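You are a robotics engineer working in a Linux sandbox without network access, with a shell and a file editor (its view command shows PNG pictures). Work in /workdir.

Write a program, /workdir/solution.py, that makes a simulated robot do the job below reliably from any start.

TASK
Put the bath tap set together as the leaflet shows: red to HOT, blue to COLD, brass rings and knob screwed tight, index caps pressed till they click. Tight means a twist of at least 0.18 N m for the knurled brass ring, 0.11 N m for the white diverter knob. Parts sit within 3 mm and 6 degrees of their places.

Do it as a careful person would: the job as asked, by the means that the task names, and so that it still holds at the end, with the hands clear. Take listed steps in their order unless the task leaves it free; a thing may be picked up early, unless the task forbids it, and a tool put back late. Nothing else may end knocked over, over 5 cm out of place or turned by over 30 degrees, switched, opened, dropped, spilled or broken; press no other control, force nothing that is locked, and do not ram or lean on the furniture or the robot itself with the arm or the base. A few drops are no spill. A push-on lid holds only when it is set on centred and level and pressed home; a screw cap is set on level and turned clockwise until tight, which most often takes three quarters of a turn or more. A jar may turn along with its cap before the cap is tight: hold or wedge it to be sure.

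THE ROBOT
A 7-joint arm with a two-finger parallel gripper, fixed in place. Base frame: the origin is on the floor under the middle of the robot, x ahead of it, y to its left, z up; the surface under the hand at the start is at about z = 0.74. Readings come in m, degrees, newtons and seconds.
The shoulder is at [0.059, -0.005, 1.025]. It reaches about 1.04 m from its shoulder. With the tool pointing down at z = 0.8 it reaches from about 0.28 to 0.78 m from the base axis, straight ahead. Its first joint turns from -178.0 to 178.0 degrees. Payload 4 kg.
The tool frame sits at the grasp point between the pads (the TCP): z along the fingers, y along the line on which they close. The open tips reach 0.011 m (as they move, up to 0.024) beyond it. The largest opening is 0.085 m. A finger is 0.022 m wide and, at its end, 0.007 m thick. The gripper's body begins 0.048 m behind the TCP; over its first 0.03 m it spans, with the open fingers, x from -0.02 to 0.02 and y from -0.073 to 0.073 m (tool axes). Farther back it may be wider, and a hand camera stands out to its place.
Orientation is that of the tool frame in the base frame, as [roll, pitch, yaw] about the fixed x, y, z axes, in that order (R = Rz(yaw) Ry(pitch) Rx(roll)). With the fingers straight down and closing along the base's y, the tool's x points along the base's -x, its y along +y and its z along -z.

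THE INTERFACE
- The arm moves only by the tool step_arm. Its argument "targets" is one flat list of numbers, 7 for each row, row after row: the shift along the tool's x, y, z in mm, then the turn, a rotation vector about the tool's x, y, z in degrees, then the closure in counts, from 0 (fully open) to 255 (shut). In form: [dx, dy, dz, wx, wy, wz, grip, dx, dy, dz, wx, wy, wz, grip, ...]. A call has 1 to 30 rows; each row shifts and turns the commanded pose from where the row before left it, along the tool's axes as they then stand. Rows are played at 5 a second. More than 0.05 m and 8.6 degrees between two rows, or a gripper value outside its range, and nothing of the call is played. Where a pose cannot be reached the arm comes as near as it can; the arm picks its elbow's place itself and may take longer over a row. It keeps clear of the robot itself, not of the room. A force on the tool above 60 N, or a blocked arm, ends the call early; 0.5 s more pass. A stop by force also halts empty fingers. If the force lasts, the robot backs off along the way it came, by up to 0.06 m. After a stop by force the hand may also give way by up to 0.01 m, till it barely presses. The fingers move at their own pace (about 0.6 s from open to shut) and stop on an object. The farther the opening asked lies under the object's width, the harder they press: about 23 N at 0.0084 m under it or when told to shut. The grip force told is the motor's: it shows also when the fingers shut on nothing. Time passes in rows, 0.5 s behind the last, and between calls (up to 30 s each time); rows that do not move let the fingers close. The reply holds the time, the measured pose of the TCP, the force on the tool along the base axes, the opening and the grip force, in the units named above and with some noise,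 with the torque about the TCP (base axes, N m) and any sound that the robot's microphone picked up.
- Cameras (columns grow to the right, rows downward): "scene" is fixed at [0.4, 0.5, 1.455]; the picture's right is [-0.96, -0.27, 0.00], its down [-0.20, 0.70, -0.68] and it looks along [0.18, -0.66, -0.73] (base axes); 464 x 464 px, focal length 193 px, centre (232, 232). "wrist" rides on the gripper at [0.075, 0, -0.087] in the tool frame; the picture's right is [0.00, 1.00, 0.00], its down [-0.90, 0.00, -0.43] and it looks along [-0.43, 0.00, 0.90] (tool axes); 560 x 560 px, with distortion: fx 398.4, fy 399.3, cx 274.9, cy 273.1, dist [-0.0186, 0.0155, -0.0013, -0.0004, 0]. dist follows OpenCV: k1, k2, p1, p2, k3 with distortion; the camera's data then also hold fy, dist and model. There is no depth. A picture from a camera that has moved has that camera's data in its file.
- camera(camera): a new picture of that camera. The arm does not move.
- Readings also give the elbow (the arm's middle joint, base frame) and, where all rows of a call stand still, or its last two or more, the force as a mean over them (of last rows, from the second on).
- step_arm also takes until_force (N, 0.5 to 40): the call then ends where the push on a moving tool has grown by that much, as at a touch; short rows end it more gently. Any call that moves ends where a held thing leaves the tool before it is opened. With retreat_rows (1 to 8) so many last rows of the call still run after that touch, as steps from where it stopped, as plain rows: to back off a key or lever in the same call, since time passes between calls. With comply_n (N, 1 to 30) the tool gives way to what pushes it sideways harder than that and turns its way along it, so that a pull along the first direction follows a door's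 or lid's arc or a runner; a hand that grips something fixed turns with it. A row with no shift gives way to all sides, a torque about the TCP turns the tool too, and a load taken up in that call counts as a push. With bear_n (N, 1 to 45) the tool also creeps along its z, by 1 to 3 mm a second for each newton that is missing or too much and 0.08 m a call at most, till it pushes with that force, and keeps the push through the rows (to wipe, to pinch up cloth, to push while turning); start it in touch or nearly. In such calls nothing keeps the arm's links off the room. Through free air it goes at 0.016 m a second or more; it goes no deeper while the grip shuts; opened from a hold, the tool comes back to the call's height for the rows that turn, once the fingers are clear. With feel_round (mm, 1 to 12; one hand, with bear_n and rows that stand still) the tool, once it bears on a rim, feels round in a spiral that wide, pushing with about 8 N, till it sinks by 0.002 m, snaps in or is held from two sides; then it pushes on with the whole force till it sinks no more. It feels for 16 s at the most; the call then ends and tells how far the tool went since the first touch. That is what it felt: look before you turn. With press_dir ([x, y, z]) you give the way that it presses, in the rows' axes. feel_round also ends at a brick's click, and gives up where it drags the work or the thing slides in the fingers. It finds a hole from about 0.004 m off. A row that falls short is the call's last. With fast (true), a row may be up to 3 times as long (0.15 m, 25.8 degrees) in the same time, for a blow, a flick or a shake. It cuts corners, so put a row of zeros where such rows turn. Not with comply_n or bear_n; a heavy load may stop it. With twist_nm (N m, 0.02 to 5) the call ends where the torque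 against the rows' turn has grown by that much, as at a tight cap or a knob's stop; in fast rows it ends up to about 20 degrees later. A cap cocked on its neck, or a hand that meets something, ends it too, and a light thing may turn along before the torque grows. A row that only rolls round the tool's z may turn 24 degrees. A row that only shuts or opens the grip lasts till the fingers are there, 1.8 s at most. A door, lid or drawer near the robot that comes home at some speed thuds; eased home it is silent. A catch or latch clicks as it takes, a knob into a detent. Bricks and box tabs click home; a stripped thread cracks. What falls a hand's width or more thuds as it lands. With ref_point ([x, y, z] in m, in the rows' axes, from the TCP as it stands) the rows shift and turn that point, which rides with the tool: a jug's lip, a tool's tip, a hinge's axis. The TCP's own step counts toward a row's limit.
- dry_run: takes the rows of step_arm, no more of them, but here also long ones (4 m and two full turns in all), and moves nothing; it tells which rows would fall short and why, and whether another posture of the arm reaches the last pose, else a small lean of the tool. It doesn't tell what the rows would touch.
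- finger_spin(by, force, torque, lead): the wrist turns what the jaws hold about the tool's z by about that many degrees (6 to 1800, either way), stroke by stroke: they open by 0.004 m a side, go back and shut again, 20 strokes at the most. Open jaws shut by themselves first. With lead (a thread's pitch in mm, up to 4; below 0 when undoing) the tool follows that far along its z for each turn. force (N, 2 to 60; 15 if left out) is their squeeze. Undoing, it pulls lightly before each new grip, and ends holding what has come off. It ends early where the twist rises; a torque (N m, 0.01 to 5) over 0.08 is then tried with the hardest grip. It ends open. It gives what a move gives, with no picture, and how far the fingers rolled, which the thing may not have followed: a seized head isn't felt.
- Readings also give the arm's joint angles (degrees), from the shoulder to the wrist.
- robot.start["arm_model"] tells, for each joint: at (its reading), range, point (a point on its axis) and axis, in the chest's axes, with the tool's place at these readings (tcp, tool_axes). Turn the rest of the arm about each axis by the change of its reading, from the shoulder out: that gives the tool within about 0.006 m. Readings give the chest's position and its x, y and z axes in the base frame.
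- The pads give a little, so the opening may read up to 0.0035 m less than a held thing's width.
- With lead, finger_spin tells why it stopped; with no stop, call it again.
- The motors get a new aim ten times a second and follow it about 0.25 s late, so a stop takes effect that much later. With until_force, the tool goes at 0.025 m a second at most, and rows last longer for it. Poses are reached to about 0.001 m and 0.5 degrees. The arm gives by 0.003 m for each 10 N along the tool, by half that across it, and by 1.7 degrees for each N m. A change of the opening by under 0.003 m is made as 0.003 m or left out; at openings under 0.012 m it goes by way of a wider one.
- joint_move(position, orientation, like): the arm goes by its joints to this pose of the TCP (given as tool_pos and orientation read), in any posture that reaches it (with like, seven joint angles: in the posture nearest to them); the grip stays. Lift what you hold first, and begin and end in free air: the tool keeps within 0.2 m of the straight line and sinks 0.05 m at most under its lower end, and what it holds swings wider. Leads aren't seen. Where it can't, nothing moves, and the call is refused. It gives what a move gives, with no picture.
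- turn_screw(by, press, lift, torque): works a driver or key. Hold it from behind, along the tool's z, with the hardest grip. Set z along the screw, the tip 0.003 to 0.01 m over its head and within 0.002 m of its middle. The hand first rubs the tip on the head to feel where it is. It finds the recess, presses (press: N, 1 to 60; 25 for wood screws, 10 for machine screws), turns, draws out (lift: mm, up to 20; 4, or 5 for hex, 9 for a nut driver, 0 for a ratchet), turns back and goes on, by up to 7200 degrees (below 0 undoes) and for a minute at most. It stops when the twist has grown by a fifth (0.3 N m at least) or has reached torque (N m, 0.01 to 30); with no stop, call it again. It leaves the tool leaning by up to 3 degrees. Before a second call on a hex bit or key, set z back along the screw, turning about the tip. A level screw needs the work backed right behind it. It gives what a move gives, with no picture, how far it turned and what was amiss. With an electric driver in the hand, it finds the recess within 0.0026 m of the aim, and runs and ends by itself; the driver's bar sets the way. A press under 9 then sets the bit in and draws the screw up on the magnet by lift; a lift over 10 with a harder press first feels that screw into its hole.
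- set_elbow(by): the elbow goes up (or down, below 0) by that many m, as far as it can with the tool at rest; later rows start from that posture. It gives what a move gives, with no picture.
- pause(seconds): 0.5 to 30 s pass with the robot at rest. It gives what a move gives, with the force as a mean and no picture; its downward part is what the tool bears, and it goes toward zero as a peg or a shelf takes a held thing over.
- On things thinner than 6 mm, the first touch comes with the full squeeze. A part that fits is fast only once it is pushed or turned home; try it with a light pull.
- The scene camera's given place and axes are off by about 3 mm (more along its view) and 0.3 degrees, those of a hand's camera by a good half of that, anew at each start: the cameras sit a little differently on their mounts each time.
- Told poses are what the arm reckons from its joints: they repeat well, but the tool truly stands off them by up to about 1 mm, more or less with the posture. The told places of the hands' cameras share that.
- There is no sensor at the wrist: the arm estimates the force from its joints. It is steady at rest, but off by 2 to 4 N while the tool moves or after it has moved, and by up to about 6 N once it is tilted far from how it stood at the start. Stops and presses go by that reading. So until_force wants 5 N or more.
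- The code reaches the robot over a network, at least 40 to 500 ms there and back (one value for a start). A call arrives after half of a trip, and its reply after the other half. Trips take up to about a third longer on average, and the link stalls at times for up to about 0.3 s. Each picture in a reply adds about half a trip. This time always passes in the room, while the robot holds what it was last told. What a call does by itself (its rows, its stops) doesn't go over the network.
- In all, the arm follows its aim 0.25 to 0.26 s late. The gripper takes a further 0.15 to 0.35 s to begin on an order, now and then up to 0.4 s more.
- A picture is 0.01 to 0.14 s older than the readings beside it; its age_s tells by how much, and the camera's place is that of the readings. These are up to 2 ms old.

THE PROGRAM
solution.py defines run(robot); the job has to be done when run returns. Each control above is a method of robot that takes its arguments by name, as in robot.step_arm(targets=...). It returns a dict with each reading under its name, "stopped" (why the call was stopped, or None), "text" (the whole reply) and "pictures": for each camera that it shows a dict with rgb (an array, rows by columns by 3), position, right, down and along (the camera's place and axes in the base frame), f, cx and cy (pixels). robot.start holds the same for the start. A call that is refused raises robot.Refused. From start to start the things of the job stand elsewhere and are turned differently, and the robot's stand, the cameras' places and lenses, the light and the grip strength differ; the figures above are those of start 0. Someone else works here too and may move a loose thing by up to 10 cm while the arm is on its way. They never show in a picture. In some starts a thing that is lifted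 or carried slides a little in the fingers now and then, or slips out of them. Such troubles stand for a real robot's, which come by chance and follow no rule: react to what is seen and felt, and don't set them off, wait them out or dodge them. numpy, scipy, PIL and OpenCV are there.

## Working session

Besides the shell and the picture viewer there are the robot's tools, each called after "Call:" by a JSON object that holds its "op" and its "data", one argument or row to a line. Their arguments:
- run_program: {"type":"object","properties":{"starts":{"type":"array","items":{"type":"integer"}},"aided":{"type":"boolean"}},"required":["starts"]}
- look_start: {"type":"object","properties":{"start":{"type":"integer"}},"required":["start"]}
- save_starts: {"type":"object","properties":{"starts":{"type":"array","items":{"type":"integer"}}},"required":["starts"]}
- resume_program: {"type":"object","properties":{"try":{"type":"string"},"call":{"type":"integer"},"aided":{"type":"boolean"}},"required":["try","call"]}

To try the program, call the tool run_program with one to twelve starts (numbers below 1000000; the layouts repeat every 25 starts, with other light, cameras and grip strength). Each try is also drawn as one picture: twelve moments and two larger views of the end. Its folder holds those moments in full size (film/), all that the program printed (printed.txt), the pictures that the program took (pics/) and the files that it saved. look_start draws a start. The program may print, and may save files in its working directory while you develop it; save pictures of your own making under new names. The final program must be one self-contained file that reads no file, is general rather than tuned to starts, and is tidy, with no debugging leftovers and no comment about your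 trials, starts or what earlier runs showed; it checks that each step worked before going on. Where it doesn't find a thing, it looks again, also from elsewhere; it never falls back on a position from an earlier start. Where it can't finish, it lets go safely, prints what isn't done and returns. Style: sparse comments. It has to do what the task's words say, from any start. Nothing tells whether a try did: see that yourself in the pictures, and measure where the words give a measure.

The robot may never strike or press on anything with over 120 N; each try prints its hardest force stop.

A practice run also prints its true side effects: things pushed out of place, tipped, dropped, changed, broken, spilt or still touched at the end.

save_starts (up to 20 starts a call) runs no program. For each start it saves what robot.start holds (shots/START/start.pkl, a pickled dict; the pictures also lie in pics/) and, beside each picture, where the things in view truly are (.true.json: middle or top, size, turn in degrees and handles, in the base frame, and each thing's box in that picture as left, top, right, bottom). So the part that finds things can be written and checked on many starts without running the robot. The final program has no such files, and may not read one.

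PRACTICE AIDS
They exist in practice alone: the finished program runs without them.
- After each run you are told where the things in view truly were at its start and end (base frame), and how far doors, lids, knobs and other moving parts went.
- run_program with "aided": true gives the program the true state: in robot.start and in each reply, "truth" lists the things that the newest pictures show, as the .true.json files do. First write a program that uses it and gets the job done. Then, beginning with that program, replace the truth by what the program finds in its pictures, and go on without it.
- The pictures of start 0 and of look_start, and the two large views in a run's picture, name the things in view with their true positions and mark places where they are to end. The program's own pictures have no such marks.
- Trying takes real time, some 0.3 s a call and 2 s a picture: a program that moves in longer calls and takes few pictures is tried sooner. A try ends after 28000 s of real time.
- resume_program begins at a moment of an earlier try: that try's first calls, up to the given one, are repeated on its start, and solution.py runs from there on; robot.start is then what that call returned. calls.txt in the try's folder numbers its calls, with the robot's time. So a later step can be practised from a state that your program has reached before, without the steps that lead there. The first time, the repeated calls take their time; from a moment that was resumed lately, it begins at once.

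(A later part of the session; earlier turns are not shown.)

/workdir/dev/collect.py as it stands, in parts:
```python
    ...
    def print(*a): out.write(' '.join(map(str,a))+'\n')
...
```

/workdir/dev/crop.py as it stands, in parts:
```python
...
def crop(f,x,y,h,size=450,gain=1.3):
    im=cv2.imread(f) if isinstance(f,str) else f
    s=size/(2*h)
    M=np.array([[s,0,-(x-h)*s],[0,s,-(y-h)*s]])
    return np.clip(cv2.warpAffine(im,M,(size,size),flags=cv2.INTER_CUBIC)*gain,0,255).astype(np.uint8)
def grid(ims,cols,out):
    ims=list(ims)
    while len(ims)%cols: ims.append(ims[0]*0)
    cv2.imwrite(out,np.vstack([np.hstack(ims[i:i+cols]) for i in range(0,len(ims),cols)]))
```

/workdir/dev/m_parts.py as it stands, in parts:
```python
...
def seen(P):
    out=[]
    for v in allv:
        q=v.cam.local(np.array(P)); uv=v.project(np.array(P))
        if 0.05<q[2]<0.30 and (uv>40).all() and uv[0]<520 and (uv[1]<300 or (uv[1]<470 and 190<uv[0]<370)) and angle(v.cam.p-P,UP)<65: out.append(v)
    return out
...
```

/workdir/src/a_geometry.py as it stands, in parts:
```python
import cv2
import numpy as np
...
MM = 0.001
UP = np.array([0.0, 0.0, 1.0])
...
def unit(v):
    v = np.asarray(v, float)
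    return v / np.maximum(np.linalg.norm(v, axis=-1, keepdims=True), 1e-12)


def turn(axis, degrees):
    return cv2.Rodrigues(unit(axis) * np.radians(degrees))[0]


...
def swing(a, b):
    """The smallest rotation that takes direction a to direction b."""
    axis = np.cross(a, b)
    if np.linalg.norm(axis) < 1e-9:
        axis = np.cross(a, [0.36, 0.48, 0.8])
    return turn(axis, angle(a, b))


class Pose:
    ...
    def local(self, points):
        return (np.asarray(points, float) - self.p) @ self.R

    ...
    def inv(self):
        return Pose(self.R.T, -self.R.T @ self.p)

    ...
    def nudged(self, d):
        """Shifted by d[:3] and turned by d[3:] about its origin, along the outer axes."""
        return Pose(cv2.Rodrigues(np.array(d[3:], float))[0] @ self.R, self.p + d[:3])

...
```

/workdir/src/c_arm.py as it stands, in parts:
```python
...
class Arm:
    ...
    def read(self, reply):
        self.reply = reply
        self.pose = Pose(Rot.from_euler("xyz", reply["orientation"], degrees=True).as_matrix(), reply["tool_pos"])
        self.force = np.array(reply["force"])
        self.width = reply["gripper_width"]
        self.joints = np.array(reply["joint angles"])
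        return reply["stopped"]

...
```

```bash
cd /workdir && cat > dev/data.py <<'EOF'
import pickle
def load(i): return pickle.load(open(f'/workdir/runs/012_start{i}/log.pkl','rb'))
EOF
python3 - <<'EOF'
import sys; sys.path.insert(0,'dev')
from data import *; from crop import *
import numpy as np
for i in range(12):
    d=load(i); ps=[t for t in d['truth'] if max(t.get('size',[1]))<0.08]
    print(i,len(ps),[(t['name'][:12],t['tilt']) for t in ps if t['tilt']>2],[(t['centre'],t['size'],t['yaw'],t['tilt'],t['foot_top_z']) for t in d['truth'] if 'leaflet' in t['name']][:1], sum(l['tag']=='hand' for l in d['log']))
print([t for t in load(2)['truth'] if 'pyjama' in t['name']][:1],[t for t in load(0)['truth'] if 'pyjama' in t['name']][:2])
ims=[]
for i in (0,7,10): ims+=[cv2.resize(l['pic']['rgb'][...,::-1],(380,380),interpolation=cv2.INTER_AREA) for l in load(i)['log'][:5]]
ims+=[cv2.resize(l['pic']['rgb'][...,::-1],(380,380),interpolation=cv2.INTER_AREA) for l in load(3)['log'] if l['tag']=='hand']
grid(ims,5,'v/a.png')
EOF
```

```text
0 12 [('chrome shrou', 22)] [([0.907, -0.008, 0.873], [0.42, 0.193, 0.265], -102.0, 0, [0.74, 1.005])] 0
1 12 [('red index ca', 90)] [([0.855, 0.318, 0.873], [0.42, 0.193, 0.265], -80.0, 0, [0.74, 1.005])] 0
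2 12 [('chrome shrou', 14)] [([0.257, -0.805, 0.873], [0.42, 0.193, 0.265], 179.0, 0, [0.74, 1.005])] 0
3 12 [('red index ca', 90), ('white divert', 90)] [([0.838, 0.197, 0.873], [0.42, 0.193, 0.265], -91.0, 0, [0.74, 1.005])] 5
4 12 [('red index ca', 34), ('knurled bras', 23)] [([0.912, 0.29, 0.873], [0.42, 0.193, 0.265], -94.0, 0, [0.74, 1.005])] 0
5 12 [('chrome shrou', 19)] [([0.617, -0.646, 0.873], [0.42, 0.193, 0.265], -128.0, 0, [0.74, 1.005])] 0
6 12 [('knurled bras', 18)] [([0.164, -0.861, 0.873], [0.42, 0.193, 0.265], 173.0, 0, [0.74, 1.005])] 0
7 12 [('knurled bras', 20), ('red index ca', 36), ('knurled bras', 26), ('white divert', 180), ('black divert', 35), ('blue index c', 90)] [([0.911, 0.245, 0.873], [0.42, 0.193, 0.265], -99.0, 0, [0.74, 1.005])] 0
8 12 [('chrome shrou', 14)] [([0.85, 0.369, 0.873], [0.42, 0.193, 0.265], -82.0, 0, [0.74, 1.005])] 5
9 12 [] [([0.911, 0.015, 0.873], [0.42, 0.193, 0.265], -101.0, 0, [0.74, 1.005])] 0
10 12 [('chrome shrou', 14)] [([0.447, -0.747, 0.873], [0.42, 0.193, 0.265], -149.0, 0, [0.74, 1.005])] 0
11 12 [('chrome shrou', 18), ('red index ca', 90)] [([0.344, -0.814, 0.873], [0.42, 0.193, 0.265], -156.0, 0, [0.74, 1.005])] 0
[{'name': 'yellow pyjama top', 'centre': [0.656, -0.551, 0.772], 'corners': [[0.588, -0.449, 0.744], [0.556, -0.497, 0.744], [0.699, -0.67, 0.748], [0.753, -0.598, 0.742]], 'top_z': 0.851, 'own_corners': [[0.576, -0.553, 0.741], [0.649, -0.547, 0.741], [0.702, -0.651, 0.741], [0.603, -0.472, 0.741]], 'lies_open': 0.2, 'neck': [0.739, -0.576, 0.745]}] [{'name': 'folded pyjama top', 'centre': [0.513, -0.441, 0.771], 'size': [0.189, 0.229, 0.021], 'yaw': -102.0, 'tilt': 0, 'foot_top_z': [0.761, 0.782]}, {'name': 'folded pyjama top', 'centre': [0.524, -0.439, 0.75], 'size': [0.189, 0.229, 0.021], 'yaw':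 -104.0, 'tilt': 0, 'foot_top_z': [0.738, 0.762]}]
```

View /workdir/v/a.png

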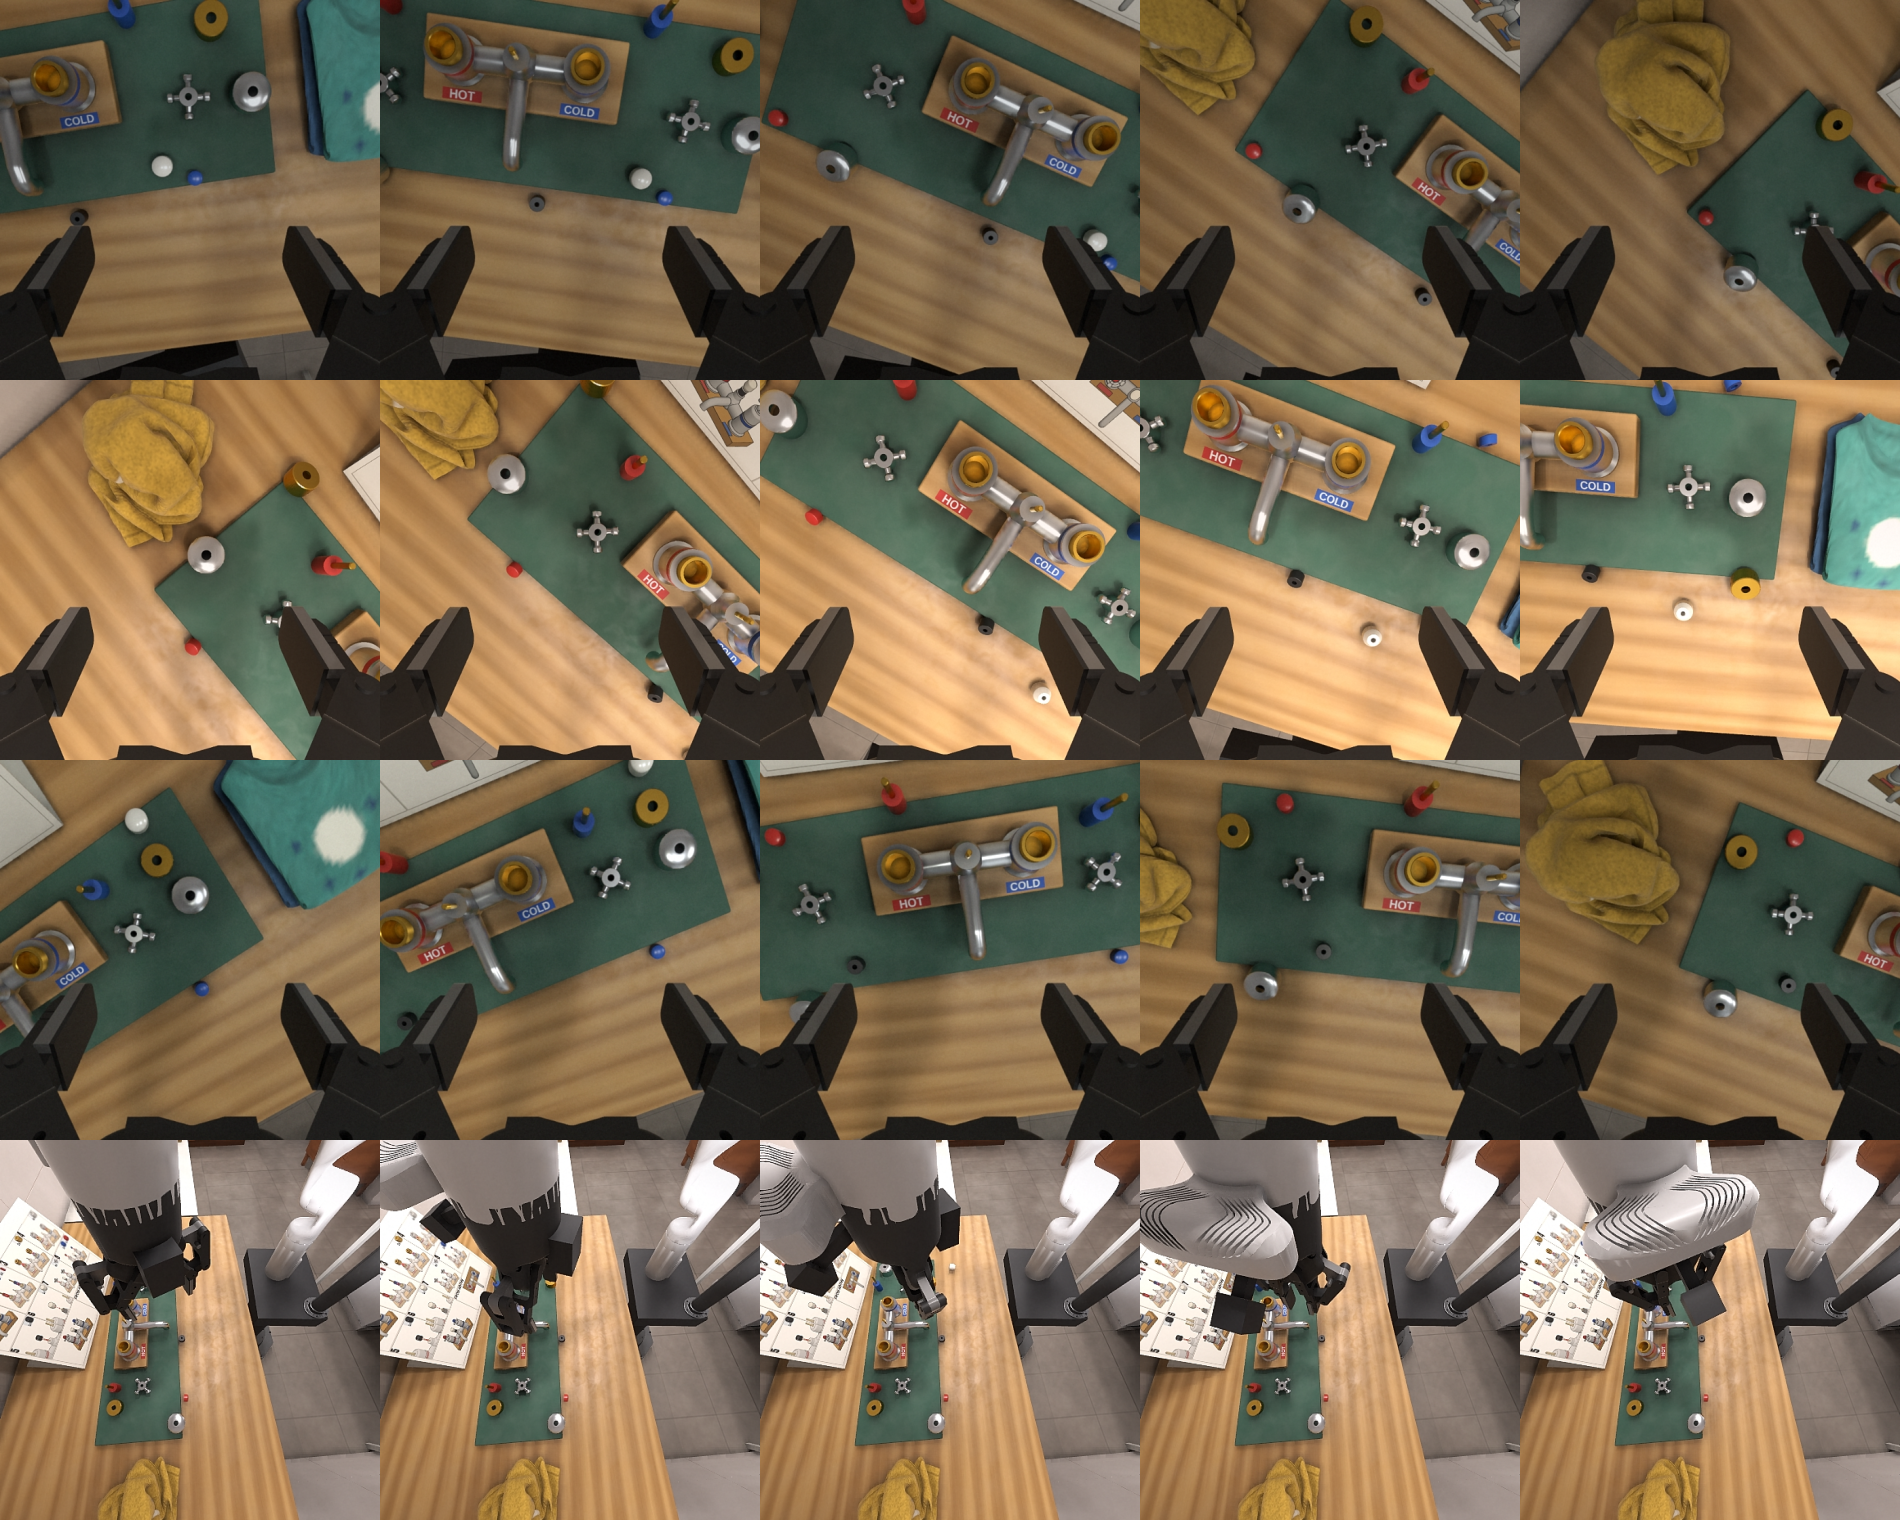

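```bash
cd /workdir && cat > src/b_shapes.py <<'EOF'
# ---------------------------------------------------------------- shapes (sizes in mm)

def along(direction, origin=(0, 0, 0)):
    return Pose(swing(UP, unit(direction)), np.multiply(origin, MM))


class Turned:
    """A solid of revolution; its profile runs anticlockwise in (radius, height)."""

    def __init__(self, profile, frame=Pose(), crease=40, drawn=True):
        self.frame, self.drawn = frame, drawn
        v = self.profile = np.array(profile, float) * MM
        self.step = np.roll(v, -1, 0) - v
        d = unit(self.step)
        self.normal = np.c_[d[:, 1], -d[:, 0]]
        self.sharp = (d * np.roll(d, 1, 0)).sum(1) < np.cos(np.radians(crease))
        self.core = v - unit(self.normal + np.roll(self.normal, 1, 0)) * 0.25 * MM
        self.core[v[:, 0] == 0, 0] = 0
        counts = np.where(v[:, 0] > 0, np.clip(v[:, 0] / MM * 3.2, 16, 64), 0).astype(int)
        self.ring = np.repeat(np.arange(len(v)), counts)
        a = np.concatenate([np.arange(n) * 2 * np.pi / n for n in counts if n])
        r, z = v[self.ring].T
        self.ring_points = np.c_[r * np.cos(a), r * np.sin(a), z]
        self.ring_steps = np.c_[-np.sin(a), np.cos(a), 0 * a] * (2 * np.pi * r / counts[self.ring])[:, None]
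        counts = np.where((d[:, 1] > 0.2) & (v[:, 0] + self.step[:, 0] / 2 > 0),
                          np.linalg.norm(self.step, axis=1) / (2 * MM) + 0.5, 0).astype(int)
        self.side = np.tile(np.repeat(np.arange(len(v)), counts), 2)
        self.side_at = np.tile(np.concatenate([(np.arange(n) + 0.5) / max(n, 1) for n in counts]), 2)
        self.side_share = 1 / counts[self.side]
        self.corners = frame(self.ring_points[::2])

    def distance(self, points):
        q = self.frame.local(points)
        low, high = self.profile[:, 1].min(), self.profile[:, 1].max()
        out = np.hypot(q[..., 0], q[..., 1]) - self.profile[:, 0].max()
        over = np.abs(q[..., 2] - (low + high) / 2) - (high - low) / 2
        return np.hypot(np.maximum(out, 0), np.maximum(over, 0)) + np.minimum(np.maximum(out, over), 0)

    def blocks(self, points, eye):
        q = self.frame.local(points)
        ray = self.frame.local(eye) - q
        r, z = self.core.T
        dr, dz = (np.roll(self.core, -1, 0) - self.core).T
        dz = np.where(np.abs(dz) < 1e-7, 1e-7, dz)
        # A ray meets a band of the surface where t = t0 + t1 * s, with s running along the band.
        rise = np.where(np.abs(ray[:, 2:]) < 1e-5, 1e-5, ray[:, 2:])
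        t0, t1 = (z - q[:, 2:]) / rise, dz / rise
        qq, qr, rr = [(u[:, :2] * w[:, :2]).sum(1)[:, None] for u, w in ((q, q), (q, ray), (ray, ray))]
        a = rr * t1 ** 2 - dr ** 2 + 1e-20
        b = (qr + rr * t0) * t1 - r * dr
        square = b * b - a * (qq + 2 * qr * t0 + rr * t0 ** 2 - r ** 2)
        s = (-b + np.sqrt(np.abs(square)) * np.array([1, -1])[:, None, None]) / a
        t = t0 + t1 * s
        return ((square > 0) & (s >= 0) & (s <= 1) & (t > 0) & (t < 1)).any((0, 2))

    def edges(self, eye):
        """Points on its creases and outline, the stretch that each stands for, and which face the eye."""
        e = self.frame.local(eye)
        k = self.ring
        r, z = self.profile[k].T
        to_eye = np.c_[self.ring_points[:, :2] @ e[:2] / r - r, e[2] - z]
        after, before = [(to_eye * self.normal[i]).sum(1) > 0 for i in (k, k - 1)]
        shown = (after ^ before) | (after & before & self.sharp[k])
        k = self.side
        r, z = (self.profile[k] + self.step[k] * self.side_at[:, None]).T
        c = (r - self.normal[k, 1] / self.normal[k, 0] * (e[2] - z)) / (np.hypot(e[0], e[1]) + 1e-9)
        a = np.arctan2(e[1], e[0]) + np.repeat([1, -1], len(k) // 2) * np.arccos(np.clip(c, -1, 1))
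        dr, dz = self.step[k].T * self.side_share
        points = np.r_[self.ring_points, np.c_[r * np.cos(a), r * np.sin(a), z]]
        steps = np.r_[self.ring_steps, np.c_[dr * np.cos(a), dr * np.sin(a), dz]]
        return self.frame(points), steps @ self.frame.R.T, np.r_[shown, np.abs(c) < 1]


def rod(radius, low, high, frame=Pose(), drawn=True):
    return Turned([(0, low), (radius, low), (radius, high), (0, high)], frame, drawn=drawn)


class Box:
    """Only the border of its top is drawn, with a point every `drawn` mm."""

    def __init__(self, x, y, z, frame=Pose(), drawn=0):
        spans = np.sort([x, y, z]) * MM
        self.frame = frame @ Pose(p=spans.mean(1))
        self.half = (spans[:, 1] - spans[:, 0]) / 2
        self.drawn = drawn
        self.corners = self.frame(np.array(list(product((-1, 1), repeat=3))) * self.half)

    def distance(self, points):
        q = np.abs(self.frame.local(points)) - self.half
        return np.linalg.norm(np.maximum(q, 0), axis=-1) + np.minimum(q.max(-1), 0)

    def blocks(self, points, eye):
        q = self.frame.local(points)
        ray = self.frame.local(eye) - q + 1e-12
        half = np.maximum(self.half - 0.25 * MM, 0)
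        a, b = (-half - q) / ray, (half - q) / ray
        return np.maximum(np.minimum(a, b).max(1), 0) < np.minimum(np.maximum(a, b).min(1), 1)

    def edges(self, eye):
        top = self.corners[[1, 5, 7, 3]]
        sides = np.roll(top, -1, 0) - top
        counts = (np.linalg.norm(sides, axis=1) / (self.drawn * MM)).astype(int)
        points = np.concatenate([c + np.linspace(0.06, 0.94, n)[:, None] * s for c, s, n in zip(top, sides, counts)])
        return points, np.repeat(sides / counts[:, None], counts, 0), np.ones(len(points), bool)

    def skin(self, spacing):
        axes = [np.linspace(-1, 1, int(2 * h / spacing) + 2) for h in self.half]
        grid = np.array(list(product(*axes)))
        return self.frame(grid[np.abs(grid).max(1) == 1] * self.half)


class Shape:
    def __init__(self, *pieces):
        self.pieces = pieces
        self.corners = np.concatenate([piece.corners for piece in pieces])
        self.middle = (self.corners.max(0) + self.corners.min(0)) / 2
        self.size = np.linalg.norm(self.corners - self.middle, axis=1).max()
        self.seen = {}

    def distance(self, points):
        return np.min([piece.distance(points) for piece in self.pieces], 0)

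    def blocks(self, points, eye):
        return np.any([piece.blocks(points, eye) for piece in self.pieces], 0)

    def edges(self, eye):
        key = tuple(np.round(eye / (4 * MM)))
        if key not in self.seen:
            if len(self.seen) > 1500:
                self.seen.clear()
            points, steps, shown = map(np.concatenate, zip(*[p.edges(eye) for p in self.pieces if p.drawn]))
            shown[shown] = ~self.blocks(points[shown], eye)
            self.seen[key] = points[shown], steps[shown]
        return self.seen[key]


def tip_depth(opening):
    """How far the finger tips reach beyond the TCP."""
    return np.sqrt(0.0575 ** 2 - (opening / 2 - 0.0055) ** 2) - 0.033


@lru_cache(None)
def hand_boxes(opening_mm):
    """The fingers, then the rest of the hand, in the tool's frame."""
    y, z = opening_mm / 2, tip_depth(opening_mm * MM) / MM

    def link(half_width, half_thick, a, b):
        d = np.subtract(b, a)
        frame = Pose(turn([1, 0, 0], np.degrees(np.arctan2(-d[0], d[1]))), np.array([0, *a]) * MM)
        return Box((-half_width, half_width), (-half_thick, half_thick), (-5, np.hypot(*d) + 5), frame)
    boxes = []
    for s in (-1, 1):
        boxes += [Box((-11, 11), (s * y, s * (y + 7.5)), (z - 38, z)),
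                  link(8, 4, (s * (y + 8), z - 17), (s * (y + 13), z - 42)),
                  link(14, 6, (s * (y + 8), z - 45), (s * (y + 25), z - 51)),
                  link(19.5, 6, (s * 12.7, -77), (s * (y + 8), z - 45)),
                  link(14, 6, (s * (56 + y / 7), -64 - y / 1.9), (s * (y + 25), z - 51))]
    return boxes + [Box((-20, 20), (-25, 25), (-80, -48)),
                    Box((-38, 38), (-42, 42), (-150, -72)),
                    Box((-46, 46), (-46, 46), (-330, -150)),
                    Box((-62, -38), (-18, 18), (-150, -110)),
                    Box((-17, 17), (-17, 17), (-30, 0), Pose(turn([0, 1, 0], -25.5), (0.075, 0, -0.087))),
                    Box((40, 85), (-48, 48), (-200, -145))]
EOF
sed -i 's/^import cv2/from functools import lru_cache\nfrom itertools import product\n\nimport cv2/' src/a_geometry.py
cat > dev/hand.py <<'EOF'
import sys; sys.path.insert(0,'/workdir/dev')
from data import *; from crop import *
for f in ('a_geometry','b_shapes'): exec(open(f'/workdir/src/{f}.py').read())
def wire(pic,tool,w,cal=None,sc=1.0):
    cam=Pose(np.c_[pic['right'],pic['down'],pic['along']],pic['position'])
    if cal is not None: cam=cam@Pose().nudged(cal)
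    im=np.clip(255*(pic['rgb'][...,::-1]/255.)**0.6,0,255).astype(np.uint8); im=cv2.resize(im,None,fx=sc,fy=sc,interpolation=cv2.INTER_CUBIC)
    for n,b in enumerate(hand_boxes(round(w/MM))):
        q=cam.local(tool(b.corners))
        if q[:,2].min()<0.02: continue
        uv=(q[:,:2]/q[:,2:]*pic['f']+[pic['cx'],pic['cy']])*sc
        cv2.polylines(im,[cv2.convexHull(uv.astype(np.int32))],True,[(255,0,255),(0,255,0),(0,255,255),(255,255,0),(0,0,255)][n%5],1,cv2.LINE_AA)
    return im
ims=[]
for i in (3,8):
  for l in [l for l in load(i)['log'] if l['tag']=='hand'][(0 if i==3 else 1):]:
    pic=l['pic']; tool=Pose(l['R'],l['p']); cam=Pose(np.c_[pic['right'],pic['down'],pic['along']],pic['position']); q=cam.local(tool([0,0,-0.09])); uv=q[:2]/q[2]*pic['f']+232
    ims.append(crop(wire(pic,tool,l['w'],sc=2),uv[0]*2,uv[1]*2,250 if i==3 else 130,470,1))
cal=pickle.load(open('v/body.pkl','rb'))[3]
l=load(1)['log'][0]; ims.append(cv2.resize(wire(l['pic'],Pose(l['R'],l['p']),l['w'],cal),(470,470)))
import json
for n,w in ((265,0.0373),(284,0.0207)):
    pic=json.load(open(f'runs/010_start1/pics/{n}_wrist.json')); pic['rgb']=cv2.imread(f'runs/010_start1/pics/{n}_wrist.png')[...,::-1]
    cam=Pose(np.c_[pic['right'],pic['down'],pic['along']],pic['position']); p0=l['pic']; mount=Pose(l['R'],l['p']).inv@Pose(np.c_[p0['right'],p0['down'],p0['along']],p0['position'])
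    ims.append(cv2.resize(wire(pic,cam@mount.inv,w,cal),(470,470)))
grid(ims,4,'v/a.png')
EOF
python3 dev/hand.py
```

```text
(no output)
```

View /workdir/v/a.png

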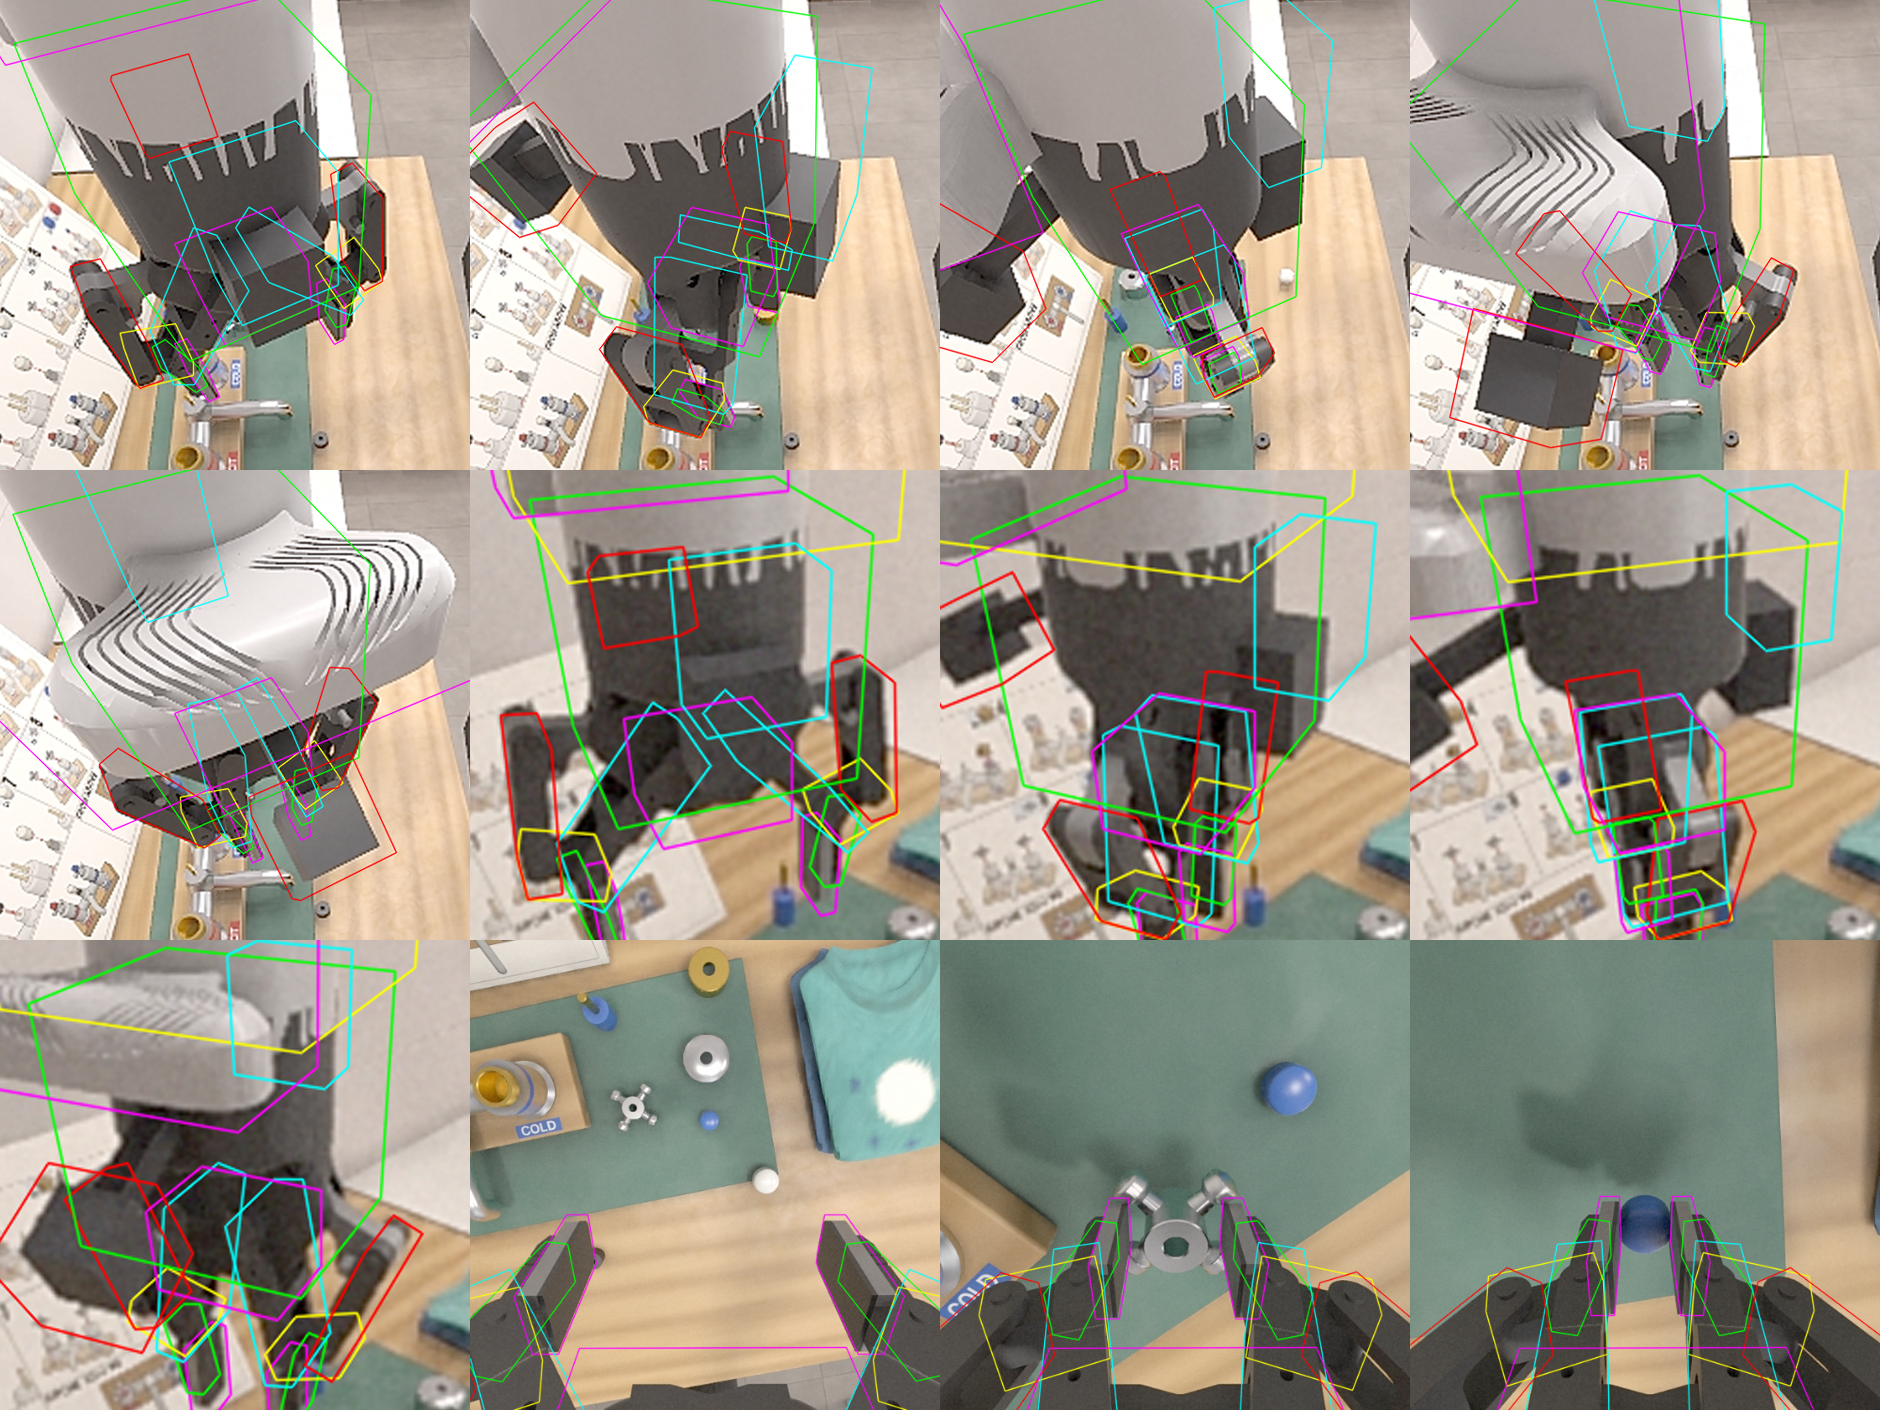

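```bash
cd /workdir && python3 - <<'EOF'
s=open('src/b_shapes.py').read()
s=s.replace("link(8, 4, (s * (y + 8), z - 17), (s * (y + 13), z - 42))","link(10, 3.5, (s * (y + 7), z - 13), (s * (y + 12), z - 42))")
a=s.index("    return boxes + [Box((-20, 20)")
s=s[:a]+'''    return boxes + [Box((-20, 20), (-28, 28), (-80, -52)),
                    Box((-28, 28), (-40, 40), (-100, -75)),
                    rod(39, -140, -92), rod(46, -330, -140),
                    Box((-57, -38), (-16, 16), (-120, -84)),
                    Box((-15, 15), (-15, 15), (-26, 0), Pose(turn([0, 1, 0], -25.5), (0.075, 0, -0.087))),
                    Box((40, 85), (-48, 48), (-200, -145))]
'''
s=s.replace("hand_boxes","hand_pieces")
s=s.replace('''        return self.frame(points), steps @ self.frame.R.T, np.r_[shown, np.abs(c) < 1]
''','''        return self.frame(points), steps @ self.frame.R.T, np.r_[shown, np.abs(c) < 1]

    def skin(self, spacing):
        points = []
        for start, step in zip(self.profile, self.step):
            for r, z in start + step * np.arange(0, 1, spacing / np.linalg.norm(step))[:, None]:
                a = np.linspace(0, 2 * np.pi, int(7 * r / spacing) + 1, endpoint=False)
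                points.append(np.c_[r * np.cos(a), r * np.sin(a), z + 0 * a])
        return self.frame(np.concatenate(points))
''')
open('src/b_shapes.py','w').write(s)
EOF
cat > dev/col.py <<'EOF'
import sys; sys.path.insert(0,'/workdir/dev')
from data import *; from crop import *
for f in ('a_geometry','b_shapes'): exec(open(f'/workdir/src/{f}.py').read())
def proj(pic,X):
    q=Pose(np.c_[pic['right'],pic['down'],pic['along']],pic['position']).local(X); return q[...,:2]/q[...,2:]*pic['f']+[pic['cx'],pic['cy']]
ims=[]
for i in range(12):
    d=load(i); b=[t for t in d['truth'] if 'board' in t['name']][0]; B=Pose(turn(UP,b['yaw']),b['centre'])
    rng=np.random.default_rng(0); g=B(rng.uniform(-1,1,(600,3))*[.32,.11,0]); w=B(rng.uniform(-1,1,(600,3))*[.32,.03,0]+[0,-0.16,0])
    out=[]
    for X in (g,w):
        cs=[]
        for l in d['log'][:5]:
            uv=proj(l['pic'],X).astype(int); ok=(uv>0).all(1)&(uv[:,0]<560)&(uv[:,1]<330); cs.append(l['pic']['rgb'][uv[ok,1],uv[ok,0]])
        out.append(np.median(np.concatenate(cs),0))
        if X is g: per=[int(np.median(c[:,1])) for c in cs]
    gain=np.array([58,90,74])/out[0]
    print(i,out,per,(out[1]*gain).round())
    if i in (0,2,4,7,8,10):
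      n=0
      for l in d['log'][10:]:
        if l['tag']=='hand' or n>=14: continue
        t=min([t for t in d['truth'] if t['name']==l['tag']],key=lambda t:np.linalg.norm(proj(l['pic'],np.array(t['centre']))-[275,230]))
        uv=proj(l['pic'],np.array(t['centre'])); ims.append((i,l['tag'].split()[-1],crop((np.clip(l['pic']['rgb']*gain,0,255)[...,::-1]).astype(np.uint8),uv[0],uv[1],70,135,1.0))); n+=1
      while n<14: ims.append((i,'zz',ims[0][2]*0)); n+=1
ims.sort(key=lambda x:x[:2]); grid([x[2] for x in ims],14,'v/a.png')
EOF
python3 dev/col.py
```

```text
0 [array([49., 65., 55.]), array([127., 101.,  71.])] [64, 67, 66, 63, 67] [150. 140.  96.]
1 [array([69., 89., 73.]), array([176., 137.,  92.])] [93, 92, 88, 85, 79] [148. 139.  93.]
2 [array([71., 96., 83.]), array([182. , 143. ,  97.5])] [98, 90, 101, 91, 100] [149. 134.  87.]
3 [array([67., 84., 69.]), array([166., 128.,  87.])] [90, 85, 88, 77, 75] [144. 137.  93.]
4 [array([ 81., 105.,  85.]), array([190., 147.,  93.])] [99, 86, 110, 109, 111] [136. 126.  81.]
5 [array([56., 71., 56.]), array([153., 121.,  85.])] [66, 68, 72, 68, 75] [158. 153. 112.]
6 [array([54., 82., 79.]), array([129., 110.,  82.])] [76, 79, 81, 90, 81] [139. 121.  77.]
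7 [array([ 85., 104.,  83.]), array([209., 159., 106.])] [98, 91, 104, 110, 107] [143. 138.  95.]
8 [array([77., 97., 78.]), array([191., 149.,  99.])] [95, 102, 100, 82, 99] [144. 138.  94.]
9 [array([68., 94., 80.]), array([161., 134.,  92.])] [100, 96, 90, 88, 96] [137. 128.  85.]
10 [array([55., 73., 60.]), array([151., 121.,  88.])] [67, 75, 76, 74, 73] [159. 149. 109.]
11 [array([72., 92., 75.]), array([183., 144., 104.])] [85, 88, 91, 99, 94] [147. 141. 103.]
```

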